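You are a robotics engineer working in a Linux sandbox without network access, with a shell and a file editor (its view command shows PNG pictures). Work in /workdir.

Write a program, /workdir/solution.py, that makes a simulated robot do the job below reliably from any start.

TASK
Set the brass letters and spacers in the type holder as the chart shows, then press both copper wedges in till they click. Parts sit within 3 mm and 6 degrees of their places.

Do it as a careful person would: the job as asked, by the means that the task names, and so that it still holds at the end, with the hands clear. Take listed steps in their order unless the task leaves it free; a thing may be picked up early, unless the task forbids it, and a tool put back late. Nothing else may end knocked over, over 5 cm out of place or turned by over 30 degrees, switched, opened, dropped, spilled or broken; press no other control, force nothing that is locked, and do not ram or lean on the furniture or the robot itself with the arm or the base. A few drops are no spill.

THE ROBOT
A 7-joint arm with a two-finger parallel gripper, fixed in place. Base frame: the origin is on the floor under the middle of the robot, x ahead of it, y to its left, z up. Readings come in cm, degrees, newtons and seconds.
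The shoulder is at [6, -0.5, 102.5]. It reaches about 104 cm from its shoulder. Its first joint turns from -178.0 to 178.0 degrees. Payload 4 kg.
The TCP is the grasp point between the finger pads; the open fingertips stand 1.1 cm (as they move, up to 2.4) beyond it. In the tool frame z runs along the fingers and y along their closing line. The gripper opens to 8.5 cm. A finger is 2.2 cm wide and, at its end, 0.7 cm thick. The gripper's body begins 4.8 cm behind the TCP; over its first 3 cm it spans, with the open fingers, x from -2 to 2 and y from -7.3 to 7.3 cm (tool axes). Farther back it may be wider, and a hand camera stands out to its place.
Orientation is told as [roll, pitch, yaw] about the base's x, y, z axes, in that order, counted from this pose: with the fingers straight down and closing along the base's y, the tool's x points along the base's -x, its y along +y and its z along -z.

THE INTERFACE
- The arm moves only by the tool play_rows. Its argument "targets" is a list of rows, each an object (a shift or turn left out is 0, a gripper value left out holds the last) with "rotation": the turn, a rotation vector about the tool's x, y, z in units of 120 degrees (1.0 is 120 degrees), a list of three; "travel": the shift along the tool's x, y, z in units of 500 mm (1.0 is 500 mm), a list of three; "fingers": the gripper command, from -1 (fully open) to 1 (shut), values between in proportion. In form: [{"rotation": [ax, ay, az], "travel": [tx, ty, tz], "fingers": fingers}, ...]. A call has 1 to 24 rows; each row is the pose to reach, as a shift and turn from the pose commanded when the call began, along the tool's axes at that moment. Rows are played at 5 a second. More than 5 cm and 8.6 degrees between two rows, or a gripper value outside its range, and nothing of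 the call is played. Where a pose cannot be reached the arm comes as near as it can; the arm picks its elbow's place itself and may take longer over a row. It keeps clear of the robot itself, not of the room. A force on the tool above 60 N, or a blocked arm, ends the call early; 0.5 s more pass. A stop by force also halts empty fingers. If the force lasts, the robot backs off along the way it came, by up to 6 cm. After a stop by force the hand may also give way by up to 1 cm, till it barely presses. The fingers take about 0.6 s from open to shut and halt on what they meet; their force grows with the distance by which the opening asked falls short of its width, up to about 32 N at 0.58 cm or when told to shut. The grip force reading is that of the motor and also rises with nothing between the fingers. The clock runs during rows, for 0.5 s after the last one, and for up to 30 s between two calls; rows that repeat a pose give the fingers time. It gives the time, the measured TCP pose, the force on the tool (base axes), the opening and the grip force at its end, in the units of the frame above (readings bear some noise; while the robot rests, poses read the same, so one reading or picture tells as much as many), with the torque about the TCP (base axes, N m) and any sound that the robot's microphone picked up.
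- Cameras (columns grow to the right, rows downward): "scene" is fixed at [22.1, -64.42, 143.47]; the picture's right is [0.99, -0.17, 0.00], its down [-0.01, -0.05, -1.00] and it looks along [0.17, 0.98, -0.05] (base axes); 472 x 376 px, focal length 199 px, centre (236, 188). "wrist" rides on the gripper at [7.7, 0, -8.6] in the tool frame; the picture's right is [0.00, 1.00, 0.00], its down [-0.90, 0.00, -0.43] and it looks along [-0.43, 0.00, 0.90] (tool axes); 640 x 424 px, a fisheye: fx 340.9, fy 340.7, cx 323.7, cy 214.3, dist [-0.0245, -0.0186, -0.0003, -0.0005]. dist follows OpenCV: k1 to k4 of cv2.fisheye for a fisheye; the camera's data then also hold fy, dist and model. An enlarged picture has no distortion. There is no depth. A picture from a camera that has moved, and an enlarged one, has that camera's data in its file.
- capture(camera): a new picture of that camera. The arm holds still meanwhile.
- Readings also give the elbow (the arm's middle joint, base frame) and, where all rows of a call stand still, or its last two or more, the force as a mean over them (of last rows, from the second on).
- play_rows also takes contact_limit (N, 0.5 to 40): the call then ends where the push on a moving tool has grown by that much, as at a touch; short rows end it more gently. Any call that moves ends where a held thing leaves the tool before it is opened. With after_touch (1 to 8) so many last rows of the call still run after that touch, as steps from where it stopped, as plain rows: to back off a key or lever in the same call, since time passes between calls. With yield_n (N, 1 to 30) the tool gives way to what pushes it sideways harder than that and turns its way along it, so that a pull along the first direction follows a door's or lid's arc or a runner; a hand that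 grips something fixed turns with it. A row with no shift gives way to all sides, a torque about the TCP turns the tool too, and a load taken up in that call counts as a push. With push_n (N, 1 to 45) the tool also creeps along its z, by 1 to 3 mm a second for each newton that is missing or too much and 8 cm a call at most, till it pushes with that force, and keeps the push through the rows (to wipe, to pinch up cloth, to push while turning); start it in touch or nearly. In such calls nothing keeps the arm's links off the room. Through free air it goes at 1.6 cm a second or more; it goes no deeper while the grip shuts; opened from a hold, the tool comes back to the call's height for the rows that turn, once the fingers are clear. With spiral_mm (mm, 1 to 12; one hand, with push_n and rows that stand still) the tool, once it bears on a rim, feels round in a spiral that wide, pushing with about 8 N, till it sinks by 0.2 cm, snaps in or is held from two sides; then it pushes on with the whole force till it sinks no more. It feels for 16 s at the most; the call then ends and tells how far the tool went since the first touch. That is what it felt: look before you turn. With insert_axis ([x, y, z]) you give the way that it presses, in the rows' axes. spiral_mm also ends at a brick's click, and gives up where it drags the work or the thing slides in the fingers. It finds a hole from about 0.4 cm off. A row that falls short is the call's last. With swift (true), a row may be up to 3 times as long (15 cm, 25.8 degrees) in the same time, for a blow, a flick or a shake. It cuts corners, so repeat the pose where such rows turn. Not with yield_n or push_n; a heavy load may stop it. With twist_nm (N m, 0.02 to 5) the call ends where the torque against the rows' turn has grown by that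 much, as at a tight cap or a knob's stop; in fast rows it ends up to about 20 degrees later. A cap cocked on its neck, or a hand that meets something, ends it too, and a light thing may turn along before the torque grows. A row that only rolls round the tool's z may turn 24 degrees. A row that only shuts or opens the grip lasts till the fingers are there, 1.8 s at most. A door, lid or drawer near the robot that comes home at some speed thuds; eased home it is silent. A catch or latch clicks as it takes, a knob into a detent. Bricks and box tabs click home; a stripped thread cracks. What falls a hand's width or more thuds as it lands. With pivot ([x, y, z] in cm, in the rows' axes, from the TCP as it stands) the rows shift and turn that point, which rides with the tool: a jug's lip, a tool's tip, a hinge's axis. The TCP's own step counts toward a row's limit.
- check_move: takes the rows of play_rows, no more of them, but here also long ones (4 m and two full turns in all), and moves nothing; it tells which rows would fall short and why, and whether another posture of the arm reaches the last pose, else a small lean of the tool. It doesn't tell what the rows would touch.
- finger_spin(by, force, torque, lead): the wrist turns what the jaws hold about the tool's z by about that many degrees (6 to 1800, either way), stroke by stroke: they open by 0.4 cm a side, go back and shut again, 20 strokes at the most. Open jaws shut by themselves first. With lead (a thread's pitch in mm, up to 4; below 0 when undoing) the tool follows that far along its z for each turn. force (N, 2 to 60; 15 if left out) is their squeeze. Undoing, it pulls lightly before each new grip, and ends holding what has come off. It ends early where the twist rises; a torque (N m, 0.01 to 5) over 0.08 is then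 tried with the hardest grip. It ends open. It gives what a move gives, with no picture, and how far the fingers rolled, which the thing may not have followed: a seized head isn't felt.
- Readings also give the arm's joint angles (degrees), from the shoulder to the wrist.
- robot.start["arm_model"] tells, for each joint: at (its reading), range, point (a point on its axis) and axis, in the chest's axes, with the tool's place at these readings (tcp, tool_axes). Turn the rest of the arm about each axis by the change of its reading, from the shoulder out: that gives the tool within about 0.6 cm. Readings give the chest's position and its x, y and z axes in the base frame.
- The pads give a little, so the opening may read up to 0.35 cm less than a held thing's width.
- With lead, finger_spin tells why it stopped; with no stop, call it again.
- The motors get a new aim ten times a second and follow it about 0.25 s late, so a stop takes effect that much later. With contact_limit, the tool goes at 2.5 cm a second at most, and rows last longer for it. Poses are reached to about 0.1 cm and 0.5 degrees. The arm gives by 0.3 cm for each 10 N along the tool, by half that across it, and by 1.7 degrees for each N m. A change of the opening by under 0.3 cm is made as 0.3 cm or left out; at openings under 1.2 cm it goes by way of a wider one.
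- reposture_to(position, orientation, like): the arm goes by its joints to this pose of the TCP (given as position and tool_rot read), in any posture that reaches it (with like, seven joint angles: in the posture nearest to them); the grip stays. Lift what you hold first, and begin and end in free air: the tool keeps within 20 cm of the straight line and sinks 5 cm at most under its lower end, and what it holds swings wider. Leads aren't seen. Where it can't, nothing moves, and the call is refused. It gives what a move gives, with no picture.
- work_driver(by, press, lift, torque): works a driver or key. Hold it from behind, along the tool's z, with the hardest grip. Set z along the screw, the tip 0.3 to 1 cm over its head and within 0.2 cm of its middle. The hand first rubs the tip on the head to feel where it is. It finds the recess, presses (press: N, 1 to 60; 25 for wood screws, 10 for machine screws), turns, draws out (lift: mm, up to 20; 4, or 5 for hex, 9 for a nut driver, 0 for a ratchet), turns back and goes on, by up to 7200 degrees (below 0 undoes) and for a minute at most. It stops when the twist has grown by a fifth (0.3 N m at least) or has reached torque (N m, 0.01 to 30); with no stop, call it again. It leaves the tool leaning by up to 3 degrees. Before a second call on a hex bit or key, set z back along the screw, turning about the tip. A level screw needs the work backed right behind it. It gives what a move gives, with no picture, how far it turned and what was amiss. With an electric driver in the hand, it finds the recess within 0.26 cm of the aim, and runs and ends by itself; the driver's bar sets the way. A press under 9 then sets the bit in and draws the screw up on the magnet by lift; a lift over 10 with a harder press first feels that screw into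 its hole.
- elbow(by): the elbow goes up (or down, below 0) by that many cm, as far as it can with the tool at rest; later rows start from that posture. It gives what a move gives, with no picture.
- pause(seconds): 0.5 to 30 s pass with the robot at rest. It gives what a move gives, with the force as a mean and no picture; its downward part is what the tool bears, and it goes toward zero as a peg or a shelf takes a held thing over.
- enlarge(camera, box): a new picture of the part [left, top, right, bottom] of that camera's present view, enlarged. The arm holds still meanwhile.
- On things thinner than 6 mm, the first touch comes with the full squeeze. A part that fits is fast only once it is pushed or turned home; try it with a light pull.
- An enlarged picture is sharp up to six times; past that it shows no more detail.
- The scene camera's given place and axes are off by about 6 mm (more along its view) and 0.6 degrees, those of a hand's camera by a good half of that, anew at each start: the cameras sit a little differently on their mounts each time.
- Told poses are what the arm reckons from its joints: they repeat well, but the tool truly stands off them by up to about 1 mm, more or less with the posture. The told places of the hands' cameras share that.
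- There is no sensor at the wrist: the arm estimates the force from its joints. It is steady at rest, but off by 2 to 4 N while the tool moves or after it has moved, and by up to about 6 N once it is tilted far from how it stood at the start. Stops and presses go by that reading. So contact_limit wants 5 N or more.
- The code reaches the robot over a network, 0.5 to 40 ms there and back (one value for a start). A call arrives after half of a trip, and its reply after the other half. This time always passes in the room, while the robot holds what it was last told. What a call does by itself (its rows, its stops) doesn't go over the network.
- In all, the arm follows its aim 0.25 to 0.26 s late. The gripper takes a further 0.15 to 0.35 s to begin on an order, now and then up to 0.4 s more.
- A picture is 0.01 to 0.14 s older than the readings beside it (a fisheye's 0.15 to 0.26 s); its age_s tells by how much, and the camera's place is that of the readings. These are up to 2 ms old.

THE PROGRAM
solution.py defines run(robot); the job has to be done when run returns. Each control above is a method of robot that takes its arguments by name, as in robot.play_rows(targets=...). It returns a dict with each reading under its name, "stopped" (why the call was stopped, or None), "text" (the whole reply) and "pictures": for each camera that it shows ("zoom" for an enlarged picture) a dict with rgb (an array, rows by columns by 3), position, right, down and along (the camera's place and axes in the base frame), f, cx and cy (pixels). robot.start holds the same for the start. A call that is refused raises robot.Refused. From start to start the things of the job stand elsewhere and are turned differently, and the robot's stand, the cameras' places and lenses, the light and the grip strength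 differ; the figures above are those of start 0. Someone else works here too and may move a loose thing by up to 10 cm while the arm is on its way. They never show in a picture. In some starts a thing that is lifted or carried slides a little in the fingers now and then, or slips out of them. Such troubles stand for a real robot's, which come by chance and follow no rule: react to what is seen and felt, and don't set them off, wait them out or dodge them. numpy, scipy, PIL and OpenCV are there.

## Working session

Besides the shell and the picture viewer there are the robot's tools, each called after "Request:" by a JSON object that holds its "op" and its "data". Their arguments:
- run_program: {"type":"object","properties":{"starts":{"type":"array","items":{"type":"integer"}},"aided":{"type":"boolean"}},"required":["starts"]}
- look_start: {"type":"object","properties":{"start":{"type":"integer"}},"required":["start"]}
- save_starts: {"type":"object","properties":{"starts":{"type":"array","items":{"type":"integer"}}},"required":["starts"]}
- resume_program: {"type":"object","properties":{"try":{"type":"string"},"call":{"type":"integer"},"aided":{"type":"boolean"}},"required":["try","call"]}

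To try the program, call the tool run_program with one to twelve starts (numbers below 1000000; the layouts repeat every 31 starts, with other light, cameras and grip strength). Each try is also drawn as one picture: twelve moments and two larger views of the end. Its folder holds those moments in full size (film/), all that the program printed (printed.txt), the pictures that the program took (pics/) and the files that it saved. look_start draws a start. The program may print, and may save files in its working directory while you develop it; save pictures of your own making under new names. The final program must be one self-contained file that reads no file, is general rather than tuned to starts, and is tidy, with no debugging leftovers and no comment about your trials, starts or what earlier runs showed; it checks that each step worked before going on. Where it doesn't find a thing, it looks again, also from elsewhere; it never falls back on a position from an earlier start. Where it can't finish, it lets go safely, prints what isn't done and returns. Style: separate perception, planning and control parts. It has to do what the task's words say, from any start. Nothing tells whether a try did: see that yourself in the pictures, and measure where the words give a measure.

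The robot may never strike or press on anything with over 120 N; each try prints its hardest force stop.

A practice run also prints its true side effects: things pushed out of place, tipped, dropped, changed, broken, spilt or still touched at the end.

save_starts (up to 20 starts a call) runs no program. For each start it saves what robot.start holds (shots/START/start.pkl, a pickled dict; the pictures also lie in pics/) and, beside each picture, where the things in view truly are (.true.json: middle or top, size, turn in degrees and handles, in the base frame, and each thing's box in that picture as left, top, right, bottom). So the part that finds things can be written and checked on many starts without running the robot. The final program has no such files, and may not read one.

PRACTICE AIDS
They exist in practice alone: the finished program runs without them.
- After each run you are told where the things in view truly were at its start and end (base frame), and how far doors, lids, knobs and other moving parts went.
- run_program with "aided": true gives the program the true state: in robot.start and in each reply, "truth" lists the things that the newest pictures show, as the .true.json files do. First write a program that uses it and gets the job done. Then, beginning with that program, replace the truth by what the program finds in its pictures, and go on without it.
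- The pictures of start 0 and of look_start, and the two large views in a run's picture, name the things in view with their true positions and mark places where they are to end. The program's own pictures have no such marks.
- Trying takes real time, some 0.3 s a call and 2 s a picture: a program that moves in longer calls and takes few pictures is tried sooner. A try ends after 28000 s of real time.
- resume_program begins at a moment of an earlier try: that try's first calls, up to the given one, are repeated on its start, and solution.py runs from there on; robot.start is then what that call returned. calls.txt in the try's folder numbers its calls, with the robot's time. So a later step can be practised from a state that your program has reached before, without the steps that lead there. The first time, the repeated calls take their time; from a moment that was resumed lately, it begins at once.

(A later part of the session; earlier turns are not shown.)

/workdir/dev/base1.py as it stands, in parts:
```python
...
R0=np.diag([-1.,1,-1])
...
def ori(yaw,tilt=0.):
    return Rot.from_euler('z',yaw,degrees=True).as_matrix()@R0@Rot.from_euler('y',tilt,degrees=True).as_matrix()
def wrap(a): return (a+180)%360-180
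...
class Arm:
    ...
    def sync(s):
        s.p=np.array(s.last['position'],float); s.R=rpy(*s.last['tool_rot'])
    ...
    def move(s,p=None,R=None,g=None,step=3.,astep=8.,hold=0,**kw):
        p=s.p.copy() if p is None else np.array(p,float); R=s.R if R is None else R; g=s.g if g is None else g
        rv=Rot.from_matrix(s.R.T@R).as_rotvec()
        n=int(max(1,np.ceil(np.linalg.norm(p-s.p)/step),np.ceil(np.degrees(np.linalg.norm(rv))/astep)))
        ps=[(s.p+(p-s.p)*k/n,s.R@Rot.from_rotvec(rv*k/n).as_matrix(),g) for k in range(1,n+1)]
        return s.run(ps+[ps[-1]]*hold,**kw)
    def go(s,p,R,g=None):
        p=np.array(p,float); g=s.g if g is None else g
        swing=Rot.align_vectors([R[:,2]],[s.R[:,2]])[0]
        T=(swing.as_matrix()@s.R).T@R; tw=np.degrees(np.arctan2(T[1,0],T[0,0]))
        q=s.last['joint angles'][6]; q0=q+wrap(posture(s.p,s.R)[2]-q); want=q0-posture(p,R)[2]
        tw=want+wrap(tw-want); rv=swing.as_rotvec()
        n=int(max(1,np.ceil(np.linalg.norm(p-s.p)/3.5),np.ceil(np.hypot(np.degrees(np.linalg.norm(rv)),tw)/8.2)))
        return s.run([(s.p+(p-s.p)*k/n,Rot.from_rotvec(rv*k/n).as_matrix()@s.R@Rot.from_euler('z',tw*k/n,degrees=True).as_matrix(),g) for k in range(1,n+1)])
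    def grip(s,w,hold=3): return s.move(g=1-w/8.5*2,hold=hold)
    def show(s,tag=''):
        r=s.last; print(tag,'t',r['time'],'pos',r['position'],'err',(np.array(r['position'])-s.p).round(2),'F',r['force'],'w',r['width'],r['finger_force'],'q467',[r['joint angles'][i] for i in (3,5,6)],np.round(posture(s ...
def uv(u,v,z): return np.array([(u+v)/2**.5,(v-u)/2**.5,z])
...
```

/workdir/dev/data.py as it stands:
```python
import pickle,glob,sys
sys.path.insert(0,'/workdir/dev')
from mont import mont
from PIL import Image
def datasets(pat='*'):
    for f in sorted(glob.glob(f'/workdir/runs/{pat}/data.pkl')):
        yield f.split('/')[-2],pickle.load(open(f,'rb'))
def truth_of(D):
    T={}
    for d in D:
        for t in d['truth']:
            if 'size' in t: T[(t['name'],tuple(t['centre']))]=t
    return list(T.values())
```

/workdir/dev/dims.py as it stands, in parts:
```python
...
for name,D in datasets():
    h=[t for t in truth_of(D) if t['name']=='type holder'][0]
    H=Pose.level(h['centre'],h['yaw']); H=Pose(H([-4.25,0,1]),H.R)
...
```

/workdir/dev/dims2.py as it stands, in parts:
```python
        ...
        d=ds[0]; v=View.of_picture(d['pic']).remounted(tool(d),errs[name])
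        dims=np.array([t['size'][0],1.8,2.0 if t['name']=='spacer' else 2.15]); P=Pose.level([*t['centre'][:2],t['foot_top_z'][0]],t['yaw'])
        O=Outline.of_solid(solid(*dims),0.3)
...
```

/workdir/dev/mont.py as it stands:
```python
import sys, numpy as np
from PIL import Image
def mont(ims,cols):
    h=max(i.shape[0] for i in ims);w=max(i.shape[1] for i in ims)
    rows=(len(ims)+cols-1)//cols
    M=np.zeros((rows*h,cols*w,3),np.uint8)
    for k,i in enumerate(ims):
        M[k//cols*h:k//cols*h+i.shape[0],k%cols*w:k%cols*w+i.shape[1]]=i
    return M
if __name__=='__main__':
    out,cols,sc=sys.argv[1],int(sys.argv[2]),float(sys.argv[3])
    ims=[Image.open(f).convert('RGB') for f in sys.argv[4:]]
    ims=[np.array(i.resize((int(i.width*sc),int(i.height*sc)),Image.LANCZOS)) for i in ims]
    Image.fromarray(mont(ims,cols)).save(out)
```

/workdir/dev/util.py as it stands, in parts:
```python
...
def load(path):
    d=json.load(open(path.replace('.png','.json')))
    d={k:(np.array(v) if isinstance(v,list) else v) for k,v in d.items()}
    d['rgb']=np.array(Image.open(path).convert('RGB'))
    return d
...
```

View /workdir/tmp/ov.png

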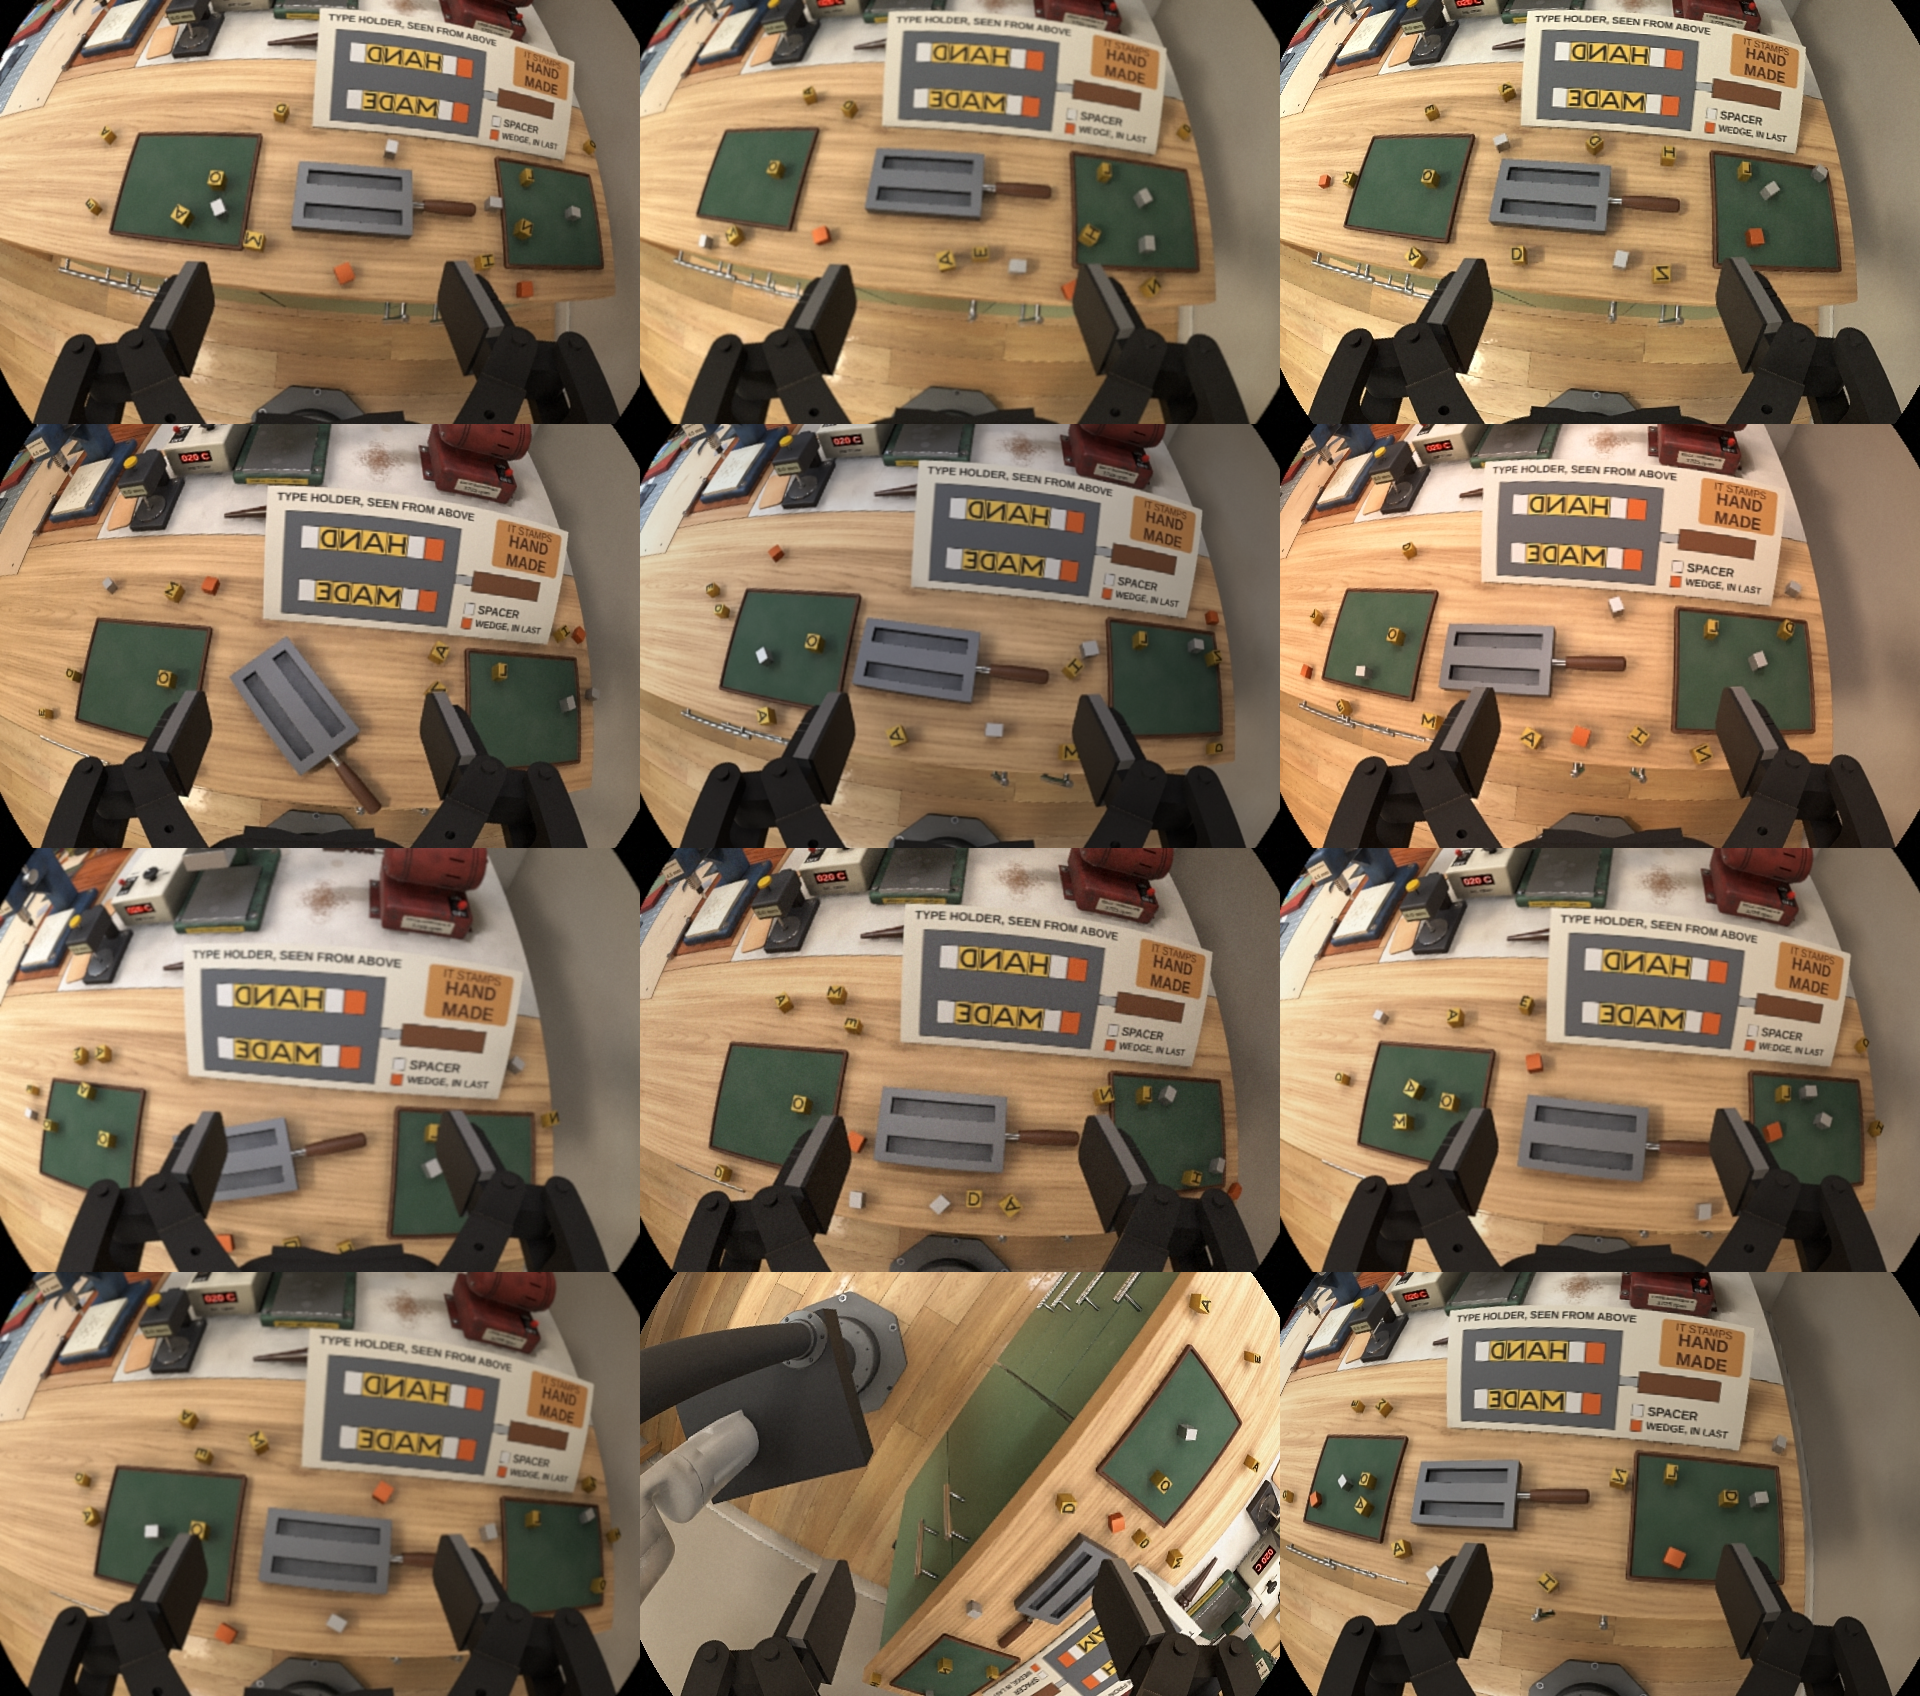

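```bash
cd /workdir && cat runs/010_start41/printed.txt | head -20; head -8 runs/010_start41/calls.txt | cut -c1-300; python - <<'E'
import sys; sys.path.insert(0,'dev')
from data import *
import numpy as np
for name,D in datasets():
    T=truth_of(D)
    print(name,[ (t['name'].replace('letter ','').replace(' block','').replace('copper ','')[:2],int(np.hypot(t['centre'][0]-6,t['centre'][1])),t['tilt']) for t in T if t['size'][0]<3 or t['name']=='type holder'])
E
python - <<'E'
import pickle,glob
for i in range(12):
    s=pickle.load(open(f'/workdir/shots/{i}/start.pkl','rb'))
    print(i,s['position'],s['tool_rot'],s['joint angles'])
print(s['arm_model']); print(s['text'])
E
```

```text
  ! ["out of reach, approached as far as the arm can: row 2 (row 2: the arm would meet the robot's body; short by 0.9 cm and 4.0 degrees)"]
1 0.9 s play_rows
2 1.9 s play_rows
3 1.9 s capture
4 6.5 s play_rows
5 8.2 s play_rows
6 8.2 s capture
7 9.9 s play_rows
8 10.8 s play_rows
009_start33 [('ty', 56, 0), ('sp', 56, 0), ('d', 69, 0), ('n', 57, 0), ('a', 75, 0), ('h', 51, 0), ('sp', 59, 0), ('sp', 65, 0), ('e', 64, 0), ('d', 80, 0), ('a', 56, 0), ('m', 51, 0), ('sp', 63, 0), ('we', 47, 90), ('we', 51, 90), ('o', 60, 0), ('l', 65, 0)]
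009_start34 [('ty', 58, 0), ('sp', 63, 0), ('d', 72, 0), ('n', 50, 0), ('a', 78, 0), ('h', 53, 0), ('sp', 48, 0), ('sp', 61, 0), ('e', 49, 0), ('d', 77, 0), ('a', 48, 0), ('m', 60, 0), ('sp', 55, 0), ('we', 54, 90), ('we', 47, 90), ('l', 63, 0), ('o', 66, 0)]
009_start36 [('ty', 56, 0), ('sp', 66, 0), ('d', 50, 0), ('n', 47, 0), ('a', 54, 0), ('h', 62, 0), ('sp', 49, 0), ('sp', 68, 0), ('e', 75, 0), ('d', 64, 0), ('a', 75, 0), ('m', 72, 0), ('sp', 61, 0), ('we', 76, 90), ('we', 54, 90), ('l', 63, 0), ('o', 63, 0)]
009_start38 [('ty', 43, 0), ('sp', 70, 0), ('d', 60, 0), ('n', 49, 0), ('a', 41, 0), ('h', 65, 0), ('sp', 56, 0), ('sp', 41, 0), ('e', 59, 0), ('d', 43, 0), ('a', 54, 0), ('m', 64, 0), ('sp', 61, 0), ('we', 64, 90), ('we', 68, 90), ('o', 52, 0)]
010_start31 [('ty', 51, 0), ('sp', 58, 0), ('d', 69, 0), ('n', 63, 0), ('a', 50, 0), ('h', 53, 0), ('sp', 56, 90), ('sp', 44, 0), ('e', 74, 0), ('d', 52, 0), ('a', 43, 0), ('m', 43, 0), ('sp', 63, 0), ('we', 74, 90), ('we', 70, 90), ('o', 57, 0), ('l', 59, 0)]
010_start32 [('ty', 52, 0), ('sp', 59, 0), ('d', 75, 0), ('n', 42, 0), ('a', 76, 0), ('h', 43, 0), ('sp', 68, 0), ('sp', 54, 0), ('e', 58, 0), ('d', 60, 0), ('a', 43, 0), ('m', 48, 0), ('sp', 58, 0), ('we', 69, 90), ('we', 43, 90), ('l', 57, 0), ('o', 61, 0)]
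010_start35 [('ty', 43, 0), ('sp', 66, 0), ('d', 60, 0), ('n', 55, 0), ('a', 64, 0), ('h', 32, 0), ('sp', 43, 0), ('e', 69, 0), ('d', 33, 0), ('a', 60, 0), ('m', 67, 0), ('sp', 60, 0), ('we', 34, 90), ('l', 47, 0), ('sp', 41, 0), ('we', 43, 90), ('o', 52, 0)]
010_start37 [('ty', 46, 0), ('sp', 40, 0), ('d', 50, 0), ('n', 52, 0), ('a', 68, 0), ('h', 48, 0), ('sp', 52, 0), ('sp', 56, 0), ('e', 60, 0), ('d', 39, 0), ('a', 38, 0), ('m', 66, 0), ('sp', 38, 0), ('we', 46, 90), ('we', 52, 90), ('o', 52, 0), ('l', 54, 0)]
010_start39 [('ty', 44, 0), ('sp', 70, 0), ('d', 65, 0), ('n', 45, 0), ('a', 64, 0), ('h', 59, 0), ('sp', 54, 0), ('sp', 56, 0), ('e', 63, 0), ('d', 70, 0), ('a', 56, 0), ('m', 52, 0), ('sp', 38, 0), ('we', 55, 90), ('we', 49, 90), ('o', 52, 0), ('l', 54, 0)]
010_start40 [('ty', 46, 0), ('sp', 52, 0), ('d', 65, 0), ('n', 68, 0), ('a', 66, 0), ('h', 64, 0), ('sp', 52, 0), ('sp', 62, 0), ('e', 60, 0), ('d', 55, 0), ('a', 58, 0), ('m', 60, 0), ('sp', 38, 0), ('we', 38, 90), ('we', 54, 90), ('o', 50, 0), ('l', 56, 0)]
010_start41 [('ty', 53, 0), ('sp', 64, 0), ('d', 62, 0), ('n', 49, 0), ('a', 68, 0), ('h', 46, 0), ('sp', 44, 0), ('sp', 56, 0), ('e', 78, 0), ('d', 49, 0), ('a', 81, 0), ('m', 71, 0), ('sp', 70, 0), ('we', 57, 90), ('we', 69, 90), ('o', 61, 0), ('l', 57, 0)]
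010_start42 [('ty', 55, 0), ('sp', 67, 0), ('d', 77, 0), ('n', 55, 0), ('a', 61, 0), ('h', 43, 0), ('sp', 47, 0), ('sp', 56, 0), ('e', 80, 0), ('d', 55, 0), ('a', 52, 0), ('m', 76, 0), ('sp', 65, 0), ('we', 69, 90), ('we', 46, 90), ('l', 56, 0), ('o', 64, 0)]
0 [36.0, -11.01, 119.99] [0.0, 0.0, 0.0] [-2.1, 1.1, 19.0, 77.2, -0.4, 101.8, -159.0]
1 [39.83, 22.99, 110.39] [0.0, 0.1, 0.0] [18.2, 14.4, -21.1, 80.2, 5.1, 86.4, 140.9]
2 [35.45, 12.69, 114.08] [0.0, 0.0, -0.1] [12.3, 1.2, -11.1, 88.0, 0.2, 90.9, 156.5]
3 [43.55, 5.6, 110.45] [0.0, -0.1, 0.0] [-42.9, 24.1, -77.1, 84.3, 23.5, 89.9, 147.0]
4 [20.87, 31.31, 110.4] [0.0, 0.0, 0.0] [64.3, 4.6, -0.1, 91.0, 0.0, 84.4, 115.7]
5 [37.25, 5.18, 121.0] [0.0, 0.0, 0.0] [118.1, -23.3, 72.9, 76.4, 23.6, 109.2, 141.6]
6 [35.22, 29.54, 117.83] [-0.1, -0.1, 0.1] [44.7, 14.6, -0.8, 65.2, 0.3, 100.2, 134.7]
7 [32.64, 29.59, 110.49] [0.0, 0.0, 0.0] [45.9, 11.7, -2.5, 82.4, 0.5, 85.9, 131.7]
8 [36.9, 7.64, 120.01] [0.1, -0.1, 0.0] [120.1, -21.5, 74.5, 78.5, 21.6, 106.3, 139.6]
9 [43.19, 15.77, 117.46] [0.0, 0.0, 0.0] [-2.9, 16.2, -37.8, 67.2, 10.0, 99.7, 147.9]
10 [37.62, -0.28, 117.99] [0.0, 0.0, 0.0] [107.7, -26.6, 70.0, 82.9, 25.8, 105.2, 147.4]
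11 [0.62, 37.63, 116.53] [0.0, 0.0, -0.1] [100.4, 9.2, 3.1, 74.5, -0.5, 96.4, 82.5]
{'at': [100.42, 9.17, 3.11, 74.47, -0.5, 96.37, 82.52], 'range': [[-175.0, 175.0], [-126.0, 126.0], [-175.0, 175.0], [2.0, 145.0], [-175.0, 175.0], [-117.0, 117.0], [-175.0, 175.0]], 'point': [[6.0, 0.0, -12.84], [6.53, 0.1, 0.0], [6.55, 3.51, 20.77], [5.31, 6.73, 41.53], [2.01, 27.19, 43.84], [0.63, 37.62, 45.01], [0.62, 37.62, 28.27]], 'axis': [[0.0, 0.0, 1.0], [-0.9835, -0.1808, 0.0], [0.0288, -0.1567, -0.9872], [-0.9917, -0.1279, -0.0086], [0.1281, -0.9855, -0.1109], [-0.9917, -0.1289, 0.0001], [0.0001, 0.0, 1.0]], 'slides': [False, False, False, False, False, False, False], 'tcp': [0.61, 37.62, 14.06], 'tool_axes': [[-1.0, 0.0013, 0.0001], [0.0013, 1.0, 0.0], [-0.0001, 0.0, -1.0]]}
time: 0.0
position: [0.62, 37.63, 116.53]
tool_rot: [0.0, 0.0, -0.1]
force: [0.0, 0.0, 0.0]
ft_torque: [0.0, 0.0, 0.0]
width: 8.52
finger_force: 0.0
joint angles: [100.4, 9.2, 3.1, 74.5, -0.5, 96.4, 82.5]
elbow: [5.3, 6.7, 143.99]
chest position: [-0.01, -0.01, 102.48]
chest axes: [[1.0, 0.0, 0.0], [0.0, 1.0, 0.0], [0.0, 0.0, 1.0]]
```

```bash
cd /workdir && cat > dev/exp_row.py <<'E'
import pickle
def run(robot):
    a=Arm(robot); D=[]; T={}
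    def note(r):
        for t in r['truth']:
            if 'size' in t:
                for k in [k for k in T if k[0]==t['name'] and np.linalg.norm(np.array(k[1])-t['centre'])<1.5]: del T[k]
                T[(t['name'],tuple(t['centre']))]=t
    def snap(tag,box=None):
        a.move(hold=1)
        r=robot.capture(camera='wrist') if box is None else robot.enlarge(camera='wrist',box=[int(b) for b in box])
        p=list(r['pictures'].values())[0]
        D.append(dict(tag=tag,pic=dict(p),position=a.last['position'],tool_rot=a.last['tool_rot'],truth=r['truth'],width=a.last['width'])); note(r); return r
    def polar(az,r,z): return np.array([6+r*np.cos(np.radians(az)),r*np.sin(np.radians(az)),z])
    R=ori(-130,45)
    r=robot.reposture_to(position=polar(50,42,116).tolist(),orientation=Rot.from_matrix(R@R0).as_euler('xyz',degrees=True).tolist(),like=[50,10,0,90,0,50,0])
    print(r['text']); a.last=r; a.sync()
    snap('overview')
    for u,v in [(22,50),(-8,50),(-38,50)]:
        a.go(uv(u,v,112),ori(-135,28)); snap('survey')
    h=[t for t in T.values() if t['name']=='type holder'][0]
    hy=h['yaw']; hx=np.array([np.cos(np.radians(hy)),np.sin(np.radians(hy)),0]); hyv=np.cross([0,0,1],hx)
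    hc=np.array(h['centre'])-4.25*hx; hc[2]=89.5
    W={'spacer':1.4,'letter e block':1.35,'letter d block':1.5,'letter a block':1.95,'letter m block':2.12,'copper wedge':1.6}
    def settle(p,R,n=2):
        p=np.array(p)
        for i in range(n):
            a.move(p=a.p+(p-np.array(a.last['position']))*0.9,hold=1)
    def az(p): return np.degrees(np.arctan2(p[1],p[0]-6))
    def nearest(name):
        c=[t for t in T.values() if t['name']==name and np.linalg.norm(np.array(t['centre'])-hc)>6.5]
        return min(c,key=lambda t:np.hypot(t['centre'][0]-6,t['centre'][1]))
    def drop(t):
        T.pop((t['name'],tuple(t['centre'])),None)
    x=-5.715
    for name in ['spacer','letter e block','letter d block','letter a block','letter m block','spacer','copper wedge']:
        w=W[name]
        for k in range(3):
            t=nearest(name); c=np.array(t['centre']); drop(t)
            a.go([a.p[0],a.p[1],100],a.R); a.go([c[0],c[1],100],ori(az(c)-180),g=0.2); snap(('pre',name))
            t=nearest(name)
            if np.linalg.norm(np.array(t['centre'])-c)<0.3: break
        c=np.array(t['centre']); foot=t['foot_top_z'][0]; py=t['yaw']
        if t['tilt']:
            d=np.array([np.cos(np.radians(py)),np.sin(np.radians(py)),0])
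            R=ori(py+180,57); tip=c-0.3*d; tip[2]=foot+1.15
            a.go(tip-R[:,2]*2.4+[0,0,5],R); a.move(p=tip-R[:,2]*2.4,step=1); a.grip(0); a.move(p=a.p+[0,0,6]); snap(('held',name),[244,165,404,325])
            drop(t)
            y=az(c)-90; R=ori(y,-33); tip=np.array([c[0],c[1],foot+1.3])
            a.go(tip-R[:,2]*2.4+[0,0,5],R); a.move(p=tip-R[:,2]*2.4+[0,0,.5]); a.move(p=a.p-[0,0,1],step=.1,contact_limit=6); a.grip(3.2); a.move(p=a.p+[0,0,6])
            a.go([c[0],c[1],100],ori(az(c)-180)); snap(('pre',name))
            t=[t for t in T.values() if t['name']==name and np.linalg.norm(np.array(t['centre'])-c)<3][0]; print(t)
            c=np.array(t['centre']); py=t['yaw']
        side=0 if abs(wrap(180+py-az(c)))<100 else 180
        d=np.array([np.cos(np.radians(py)),np.sin(np.radians(py)),0]); off=1.2-w/2
        R=ori(py+side); g=c+off*d; g[2]=foot+1.2+2.4
        a.go(g+[0,0,4],R); snap(('pregrasp',name),[244,145,404,305]); a.move(p=g,step=1); settle(g,R,1); a.grip(0); print(name,'side',side,'w',a.last['width']); a.move(p=a.p+[0,0,6]); drop(t)
        gap=0.2 if name!='copper wedge' else 0.06
        g=hc+hx*(x+gap+w/2+off)-hyv*2.1525+[0,0,3.6]; R=ori(hy+side)
        a.go(g+[0,0,5],R); a.move(p=g+[0,0,1.8]); settle(g+[0,0,1.8],R); snap(('hover',name),[164,75,484,395]); snap(('hoverz',name),[244,165,404,325])
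        a.move(p=a.p-[0,0,1.75],step=.1,contact_limit=6); a.show('down')
        if name!='copper wedge':
            a.move(p=a.p-hx*(gap+0.03),step=.05,hold=1); a.show('slid')
        a.grip(3.0); a.show('open'); a.move(p=a.p+[0,0,4],step=1)
        r=snap(('after',name),[164,55,484,375])
        for t in r['truth']:
            if t.get('size',[9])[0]<3 and np.linalg.norm(np.array(t['centre'])-hc)<6.5: e=np.array(t['centre'])-hc; print('   ',t['name'],round(e@hx,2),round(e@hyv,2),t['foot_top_z'],t['yaw'],t['tilt'])
        x+=w
    a.grip(0)
    g=hc+hx*(x-0.8+0.06+0.4)-hyv*2.1525+[0,0,2.0+2.4+0.8]
    a.move(p=g); r=a.move(p=a.p-[0,0,1.2],step=.1,contact_limit=6); a.show('touch')
    for f in (10,20,30,40,45):
        r=a.move(hold=5,push_n=f); a.sync(); print(r['text']); 
    a.move(p=a.p+[0,0,6]); a.grip(8.5); r=snap('end',[164,55,484,375])
    for t in r['truth']: print(t)
    pickle.dump(D,open('data2.pkl','wb'))
E
cat dev/base1.py dev/exp_row.py > solution.py
```

```text
(no output)
```

Request:
{"op": "run_program", "data": {"starts": [37], "aided": true}}

```text
start 37: the program ran to its end; ended at 259 s after 212 calls; force stops 0; side effects: none; picture: runs/011_start37/film.png
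truly, at the start (base frame, cm): type holder middle [37.3, 34.1, 89.5], turned -45.0 degrees; spacer middle [21.9, 36.9, 89.5], turned -44.0 degrees; letter d block middle [7.1, 50.3, 89.7], turned 120.0 degrees; letter n block middle [51.3, 27.5, 89.7], turned 148.0 degrees; letter a block middle [27.9, 64.5, 89.7], turned -96.0 degrees; letter h block middle [53.2, 10.7, 90.2], turned -152.0 degrees; spacer middle [57.8, 8.0, 90.0], turned -66.0 degrees; letter e block middle [33.9, 54.1, 89.7], turned 38.0 degrees; letter d block middle [32.1, 29.1, 89.7], turned 137.0 degrees; letter a block middle [34.5, 25.9, 89.7], turned 86.0 degrees; letter m block middle [34.6, 59.7, 89.7], turned -46.0 degrees; spacer middle [29.0, 30.9, 89.5], turned 96.0 degrees; copper wedge middle [25.8, 42.2, 89.3], turned -156.0 degrees; copper wedge middle [58.5, 1.5, 89.3], turned 6.0 degrees; type tray middle [56.0, 16.4, 88.9], turned -45.0 degrees; letter l block middle [55.4, 23.7, 90.2], turned -49.0 degrees
truly, at the end (base frame, cm): type holder middle [37.3, 34.1, 89.5], turned -45.0 degrees; spacer middle [36.4, 32.5, 91.2], turned 12.0 degrees; letter d block middle [7.1, 50.3, 89.7], turned 120.0 degrees; letter n block middle [51.3, 27.5, 89.7], turned 148.0 degrees; letter a block middle [27.9, 64.5, 89.7], turned -96.0 degrees; letter h block middle [53.2, 10.7, 90.2], turned -152.0 degrees; spacer middle [58.2, 21.2, 90.0], turned -76.0 degrees; letter e block middle [30.3, 38.2, 90.7], turned -45.0 degrees; letter d block middle [31.3, 37.2, 90.7], turned -45.0 degrees; letter a block middle [32.5, 35.9, 90.7], turned -45.0 degrees; letter m block middle [34.5, 34.2, 91.5], turned -38.0 degrees; spacer middle [29.3, 39.2, 90.5], turned -45.0 degrees; copper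 wedge middle [36.1, 32.5, 92.7], turned -168.0 degrees; setting chart middle [56.1, 39.2, 94.1], turned -45.0 degrees; letter l block middle [55.4, 23.7, 90.2], turned -49.0 degrees; letter o block middle [23.0, 49.7, 90.2], turned 133.0 degrees
truly, parts that move: gauge lift key slides from 0 (shut) to 16 (open) mm: -0 at the start, -0 to -0 on the way, -0 at the end; top drawer slides from 0 (shut) to 475 (open) mm: 0 at the start, 0 to 0 on the way, 0 at the end; gauge foot slides from 0 (shut) to 16 (open) mm: -0 at the start, -0 to -0 on the way, -0 at the end
e: [-5.6, -4.1, 44.5]
mean force: [-5.18, -4.79, 44.18]
ft_torque: [0.07, 0.13, 0.15]
width: 0.0
finger_force: 30.7
joint angles: [29.9, 23.7, -22.9, 95.4, 10.2, 60.9, 79.2]
elbow: [20.8, 7.8, 141.1]
joints allow a turn about the tool's z of: [320.0, -150.0]
chest position: [-0.07, -0.05, 102.47]
chest axes: [[1.0, 0.0, 0.0007], [0.0, 1.0, 0.0006], [-0.0007, -0.0006, 1.0]]
{'name': 'type holder', 'centre': [37.3, 34.1, 89.5], 'size': [22.6, 8.4, 2.0], 'yaw': -45.0, 'tilt': 0, 'foot_top_z': [88.5, 90.5]}
{'name': 'spacer', 'centre': [36.4, 32.5, 91.2], 'size': [1.4, 1.8, 2.0], 'yaw': 12.0, 'tilt': 93, 'foot_top_z': [90.2, 92.1]}
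{'name': 'letter d block', 'centre': [7.1, 50.3, 89.7], 'size': [1.5, 1.8, 2.3], 'yaw': 120.0, 'tilt': 0, 'foot_top_z': [88.5, 90.8]}
{'name': 'letter n block', 'centre': [51.3, 27.5, 89.7], 'size': [1.8, 1.8, 2.3], 'yaw': 148.0, 'tilt': 0, 'foot_top_z': [88.5, 90.8]}
{'name': 'letter a block', 'centre': [27.9, 64.5, 89.7], 'size': [2.0, 1.8, 2.3], 'yaw': -96.0, 'tilt': 0, 'foot_top_z': [88.5, 90.8]}
{'name': 'letter h block', 'centre': [53.2, 10.7, 90.2], 'size': [1.6, 1.8, 2.3], 'yaw': -152.0, 'tilt': 0, 'foot_top_z': [89.0, 91.3]}
{'name': 'spacer', 'centre': [57.8, 8.0, 90.0], 'size': [1.4, 1.8, 2.0], 'yaw': -66.0, 'tilt': 0, 'foot_top_z': [89.0, 91.0]}
{'name': 'spacer', 'centre': [58.2, 21.2, 90.0], 'size': [1.4, 1.8, 2.0], 'yaw': -76.0, 'tilt': 0, 'foot_top_z': [89.0, 91.0]}
{'name': 'letter e block', 'centre': [30.3, 38.2, 90.7], 'size': [1.4, 1.8, 2.3], 'yaw': -45.0, 'tilt': 0, 'foot_top_z': [89.5, 91.8]}
{'name': 'letter d block', 'centre': [31.3, 37.2, 90.7], 'size': [1.5, 1.8, 2.3], 'yaw': -45.0, 'tilt': 0, 'foot_top_z': [89.5, 91.8]}
{'name': 'letter a block', 'centre': [32.5, 35.9, 90.7], 'size': [2.0, 1.8, 2.3], 'yaw': -45.0, 'tilt': 0, 'foot_top_z': [89.5, 91.8]}
{'name': 'letter m block', 'centre': [34.5, 34.2, 91.5], 'size': [2.1, 1.8, 2.3], 'yaw': -38.0, 'tilt': 90, 'foot_top_z': [90.5, 92.6]}
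{'name': 'spacer', 'centre': [29.3, 39.2, 90.5], 'size': [1.4, 1.8, 2.0], 'yaw': -45.0, 'tilt': 0, 'foot_top_z': [89.5, 91.5]}
{'name': 'copper wedge', 'centre': [36.1, 32.5, 92.7], 'size': [1.6, 1.8, 2.0], 'yaw': -168.0, 'tilt': 98, 'foot_top_z': [91.6, 93.8]}
{'name': 'copper wedge', 'centre': [58.5, 1.5, 89.3], 'size': [1.6, 1.8, 2.0], 'yaw': 6.0, 'tilt': 90, 'foot_top_z': [88.5, 90.1]}
{'name': 'setting chart', 'centre': [56.1, 39.2, 94.1], 'size': [40.0, 13.2, 11.2], 'yaw': -45.0, 'tilt': 0, 'foot_top_z': [88.5, 99.7]}
```

```bash
cd /workdir && cut -c1-220 runs/011_start37/printed.txt | grep -v "^chest\|^elbow\|^joint\|^ft_\|^{" | head -120; python - <<'E'
import sys; sys.path.insert(0,'dev')
from data import *
import cv2
D=pickle.load(open('runs/011_start37/data2.pkl','rb'))
ims=[cv2.resize(d['pic']['rgb'],(400,400),interpolation=cv2.INTER_AREA) for d in D if d['tag'][0] in('pregrasp','hover','hoverz','after')]
Image.fromarray(mont(ims[:20],4)).save('tmp/m.png')
E
```

```text
time: 8.0
position: [33.01, 32.15, 115.94]
tool_rot: [0.3, 44.8, -129.9]
force: [-2.0, 0.5, 1.3]
width: 8.51
finger_force: 0.1
spacer side 180 w 1.8
down t 45.0 pos [29.67, 38.62, 93.2] err [-0.07  0.15  0.11] F [-1.4, 0.5, 2.1] w 1.8 41.0 q467 [95.8, 58.9, -96.9] [  50.   59. -103.]
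slid t 46.7 pos [29.49, 38.77, 93.17] err [-0.09  0.14  0.08] F [0.1, -1.3, 2.8] w 1.8 40.9 q467 [95.7, 59.0, -97.2] [  50.   59. -104.]
open t 48.4 pos [29.49, 38.77, 93.17] err [-0.09  0.14  0.08] F [0.7, -0.9, 2.6] w 2.97 0.1 q467 [95.7, 59.0, -97.2] [  50.   59. -104.]
    spacer -4.8 -2.12 [89.5, 91.5] -45.0 0
letter e block side 180 w 1.8
  ! ["stopped in row 13: the force on the tool changed by as much as was asked; the commanded pose now lies on the row's line, as far along as the tool got"]
down t 73.5 pos [30.76, 37.61, 94.04] err [0. 0. 0.] F [-0.7, -1.2, 1.8] w 1.8 40.8 q467 [95.3, 60.5, -94.5] [  50.   60. -101.]
slid t 75.2 pos [30.56, 37.82, 94.07] err [-0.04  0.05  0.03] F [0.1, -0.9, 0.8] w 1.8 41.2 q467 [95.2, 60.5, -94.9] [  50.   60. -101.]
open t 76.9 pos [30.57, 37.82, 94.07] err [-0.03  0.05  0.03] F [-0.2, -0.3, 0.4] w 2.97 0.2 q467 [95.2, 60.5, -94.9] [  50.   60. -101.]
    letter e block -3.67 -2.12 [89.5, 91.8] -45.0 0
    spacer -5.08 -2.12 [89.5, 91.5] -45.0 0
letter d block side 0 w 1.8
down t 106.5 pos [31.68, 36.67, 93.22] err [-0.06  0.02  0.09] F [-2.1, -3.4, 4.7] w 1.8 40.8 q467 [95.6, 59.4, 69.4] [50. 58. 80.]
slid t 108.2 pos [31.6, 36.76, 93.2] err [ 0.02 -0.06  0.07] F [-0.5, -4.0, 4.4] w 1.8 40.3 q467 [95.6, 59.4, 69.1] [50. 58. 80.]
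open t 110.0 pos [31.58, 36.87, 93.15] err [0.   0.05 0.02] F [1.1, -1.5, 1.8] w 2.99 0.0 q467 [95.5, 59.4, 68.9] [50. 58. 80.]
    letter e block -3.67 -2.12 [89.5, 91.8] -45.0 0
    letter d block -1.83 -2.12 [89.5, 91.8] -45.0 0
    spacer -5.01 -2.05 [89.5, 91.5] -45.0 0
letter a block side 180 w 1.8
down t 137.2 pos [32.75, 35.56, 93.2] err [-0.02  0.    0.1 ] F [0.9, -0.6, 2.4] w 1.8 40.3 q467 [97.4, 58.2, -92.2] [ 49.  58. -98.]
slid t 138.9 pos [32.61, 35.7, 93.19] err [ 0.01 -0.02  0.09] F [2.1, -1.1, 2.1] w 1.8 41.4 q467 [97.3, 58.2, -92.5] [ 49.  58. -98.]
open t 140.7 pos [32.61, 35.73, 93.14] err [0.01 0.01 0.04] F [0.8, -1.6, 2.7] w 2.99 0.1 q467 [97.3, 58.1, -92.5] [ 49.  58. -98.]
    letter e block -3.67 -2.12 [89.5, 91.8] -45.0 0
    letter d block -1.97 -2.12 [89.5, 91.8] -45.0 0
    letter a block -0.28 -2.12 [89.5, 91.8] -45.0 0
    spacer -5.01 -2.05 [89.5, 91.5] -45.0 0
letter m block side 0 w 1.8
  ! ["stopped in row 5: the force on the tool changed by as much as was asked; the commanded pose now lies on the row's line, as far along as the tool got"]
down t 164.7 pos [34.1, 34.28, 95.19] err [0. 0. 0.] F [-0.7, -1.3, 2.3] w 1.8 40.5 q467 [94.9, 61.6, 74.8] [50. 61. 84.]
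slid t 166.4 pos [33.87, 34.37, 95.18] err [-0.07 -0.07 -0.01] F [0.1, -1.3, 1.6] w 1.8 40.8 q467 [95.0, 61.8, 74.0] [50. 61. 84.]
open t 168.2 pos [33.86, 34.4, 95.11] err [-0.08 -0.04 -0.08] F [0.0, -0.9, 1.9] w 2.99 0.0 q467 [95.0, 61.7, 73.9] [50. 61. 84.]
    letter e block -3.67 -2.12 [89.5, 91.8] -45.0 0
    letter d block -2.11 -2.12 [89.5, 91.8] -45.0 0
    letter a block -0.42 -2.12 [89.5, 91.8] -45.0 0
    letter m block 2.69 -1.98 [90.5, 92.6] 87.0 90
    spacer -5.01 -2.05 [89.5, 91.5] -45.0 0
spacer side 0 w 1.8
  ! ["stopped in row 5: the force on the tool changed by as much as was asked; the commanded pose now lies on the row's line, as far along as the tool got"]
down t 190.9 pos [35.67, 32.79, 95.26] err [0. 0. 0.] F [2.1, -0.7, 5.8] w 1.8 40.9 q467 [95.4, 61.4, 76.6] [50. 60. 87.]
slid t 192.6 pos [35.41, 32.89, 95.3] err [-0.1  -0.06  0.04] F [1.7, -0.1, 4.0] w 1.8 40.9 q467 [94.7, 62.7, 75.7] [50. 60. 87.]
open t 195.5 pos [35.43, 32.85, 95.28] err [-0.08 -0.1   0.02] F [0.0, 0.6, 1.1] w 2.97 0.0 q467 [94.7, 62.5, 76.2] [50. 60. 87.]
    spacer 4.96 -2.26 [90.5, 91.9] 71.0 90
    letter e block -3.67 -2.12 [89.5, 91.8] -45.0 0
    letter d block -2.18 -2.05 [89.5, 91.8] -45.0 0
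    letter a block -0.42 -2.12 [89.5, 91.8] -45.0 0
    letter m block 2.27 -1.98 [90.5, 92.6] -85.0 90
    spacer -5.01 -2.05 [89.5, 91.5] -45.0 0
  ! ['out of reach, approached as far as the arm can: row 16 (row 16: joint 6 at its end (1 is at the shoulder); short by 0.2 cm and 5.0 degrees)']
  ! ['out of reach, approached as far as the arm can: row 2 (row 2: joint 6 at its end (1 is at the shoulder); short by 1.0 cm and 0.0 degrees)']
  ! ["stopped in row 4: the force on the tool changed by as much as was asked; the commanded pose now lies on the row's line, as far along as the tool got"]
copper wedge side 0 w 1.8
  ! ["stopped in row 9: the force on the tool changed by as much as was asked; the commanded pose now lies on the row's line, as far along as the tool got"]
down t 238.6 pos [36.61, 32.06, 95.07] err [0. 0. 0.] F [2.1, -2.3, 3.7] w 1.8 40.2 q467 [95.5, 60.9, 79.2] [50. 60. 89.]
open t 240.3 pos [36.61, 32.06, 95.01] err [ 0.    0.   -0.06] F [1.2, 0.2, 2.8] w 2.99 0.0 q467 [95.6, 60.7, 79.1] [50. 60. 89.]
    spacer 4.89 -2.05 [90.5, 91.9] -53.0 90
    letter e block -3.67 -2.12 [89.5, 91.8] -45.0 0
    letter d block -2.18 -2.05 [89.5, 91.8] -45.0 0
    letter a block -0.42 -2.12 [89.5, 91.8] -45.0 0
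    letter m block 2.27 -1.98 [90.5, 92.6] -84.0 90
    spacer -5.01 -2.05 [89.5, 91.5] -45.0 0
    copper wedge 4.82 -1.84 [91.9, 93.5] 126.0 90
  ! ["stopped in row 5: the force on the tool changed by as much as was asked; the commanded pose now lies on the row's line, as far along as the tool got"]
touch t 246.8 pos [36.56, 32.0, 96.09] err [0. 0. 0.] F [0.5, -0.8, 5.5] w 0.0 32.1 q467 [95.0, 61.9, 79.7] [50. 61. 89.]
time: 248.6
position: [36.56, 32.0, 96.08]
tool_rot: [1.1, 0.3, -44.8]
force: [0.8, 0.7, 10.1]
mean force: [0.72, 0.64, 9.39]
width: 0.0
finger_force: 33.0
time: 250.3
position: [36.57, 32.03, 96.05]
tool_rot: [1.4, 0.4, -44.8]
force: [-0.7, -0.2, 20.7]
mean force: [-0.96, -0.26, 18.65]
width: 0.0
finger_force: 30.6
time: 252.0
position: [36.6, 32.1, 96.05]
tool_rot: [1.7, 0.4, -44.7]
force: [-1.8, -2.2, 29.8]
mean force: [-1.99, -1.84, 28.69]
width: 0.0
finger_force: 30.5
time: 253.8
position: [36.63, 32.17, 96.03]
tool_rot: [1.9, 0.2, -45.1]
force: [-3.9, -4.0, 38.5]
mean force: [-3.63, -3.98, 38.21]
width: 0.0
finger_force: 30.8
time: 255.5
position: [36.65, 32.2, 96.01]
tool_rot: [2.1, 0.3, -45.0]
force: [-5.6, -4.1, 44.5]
mean force: [-5.18, -4.79, 44.18]
width: 0.0
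finger_force: 30.7
```

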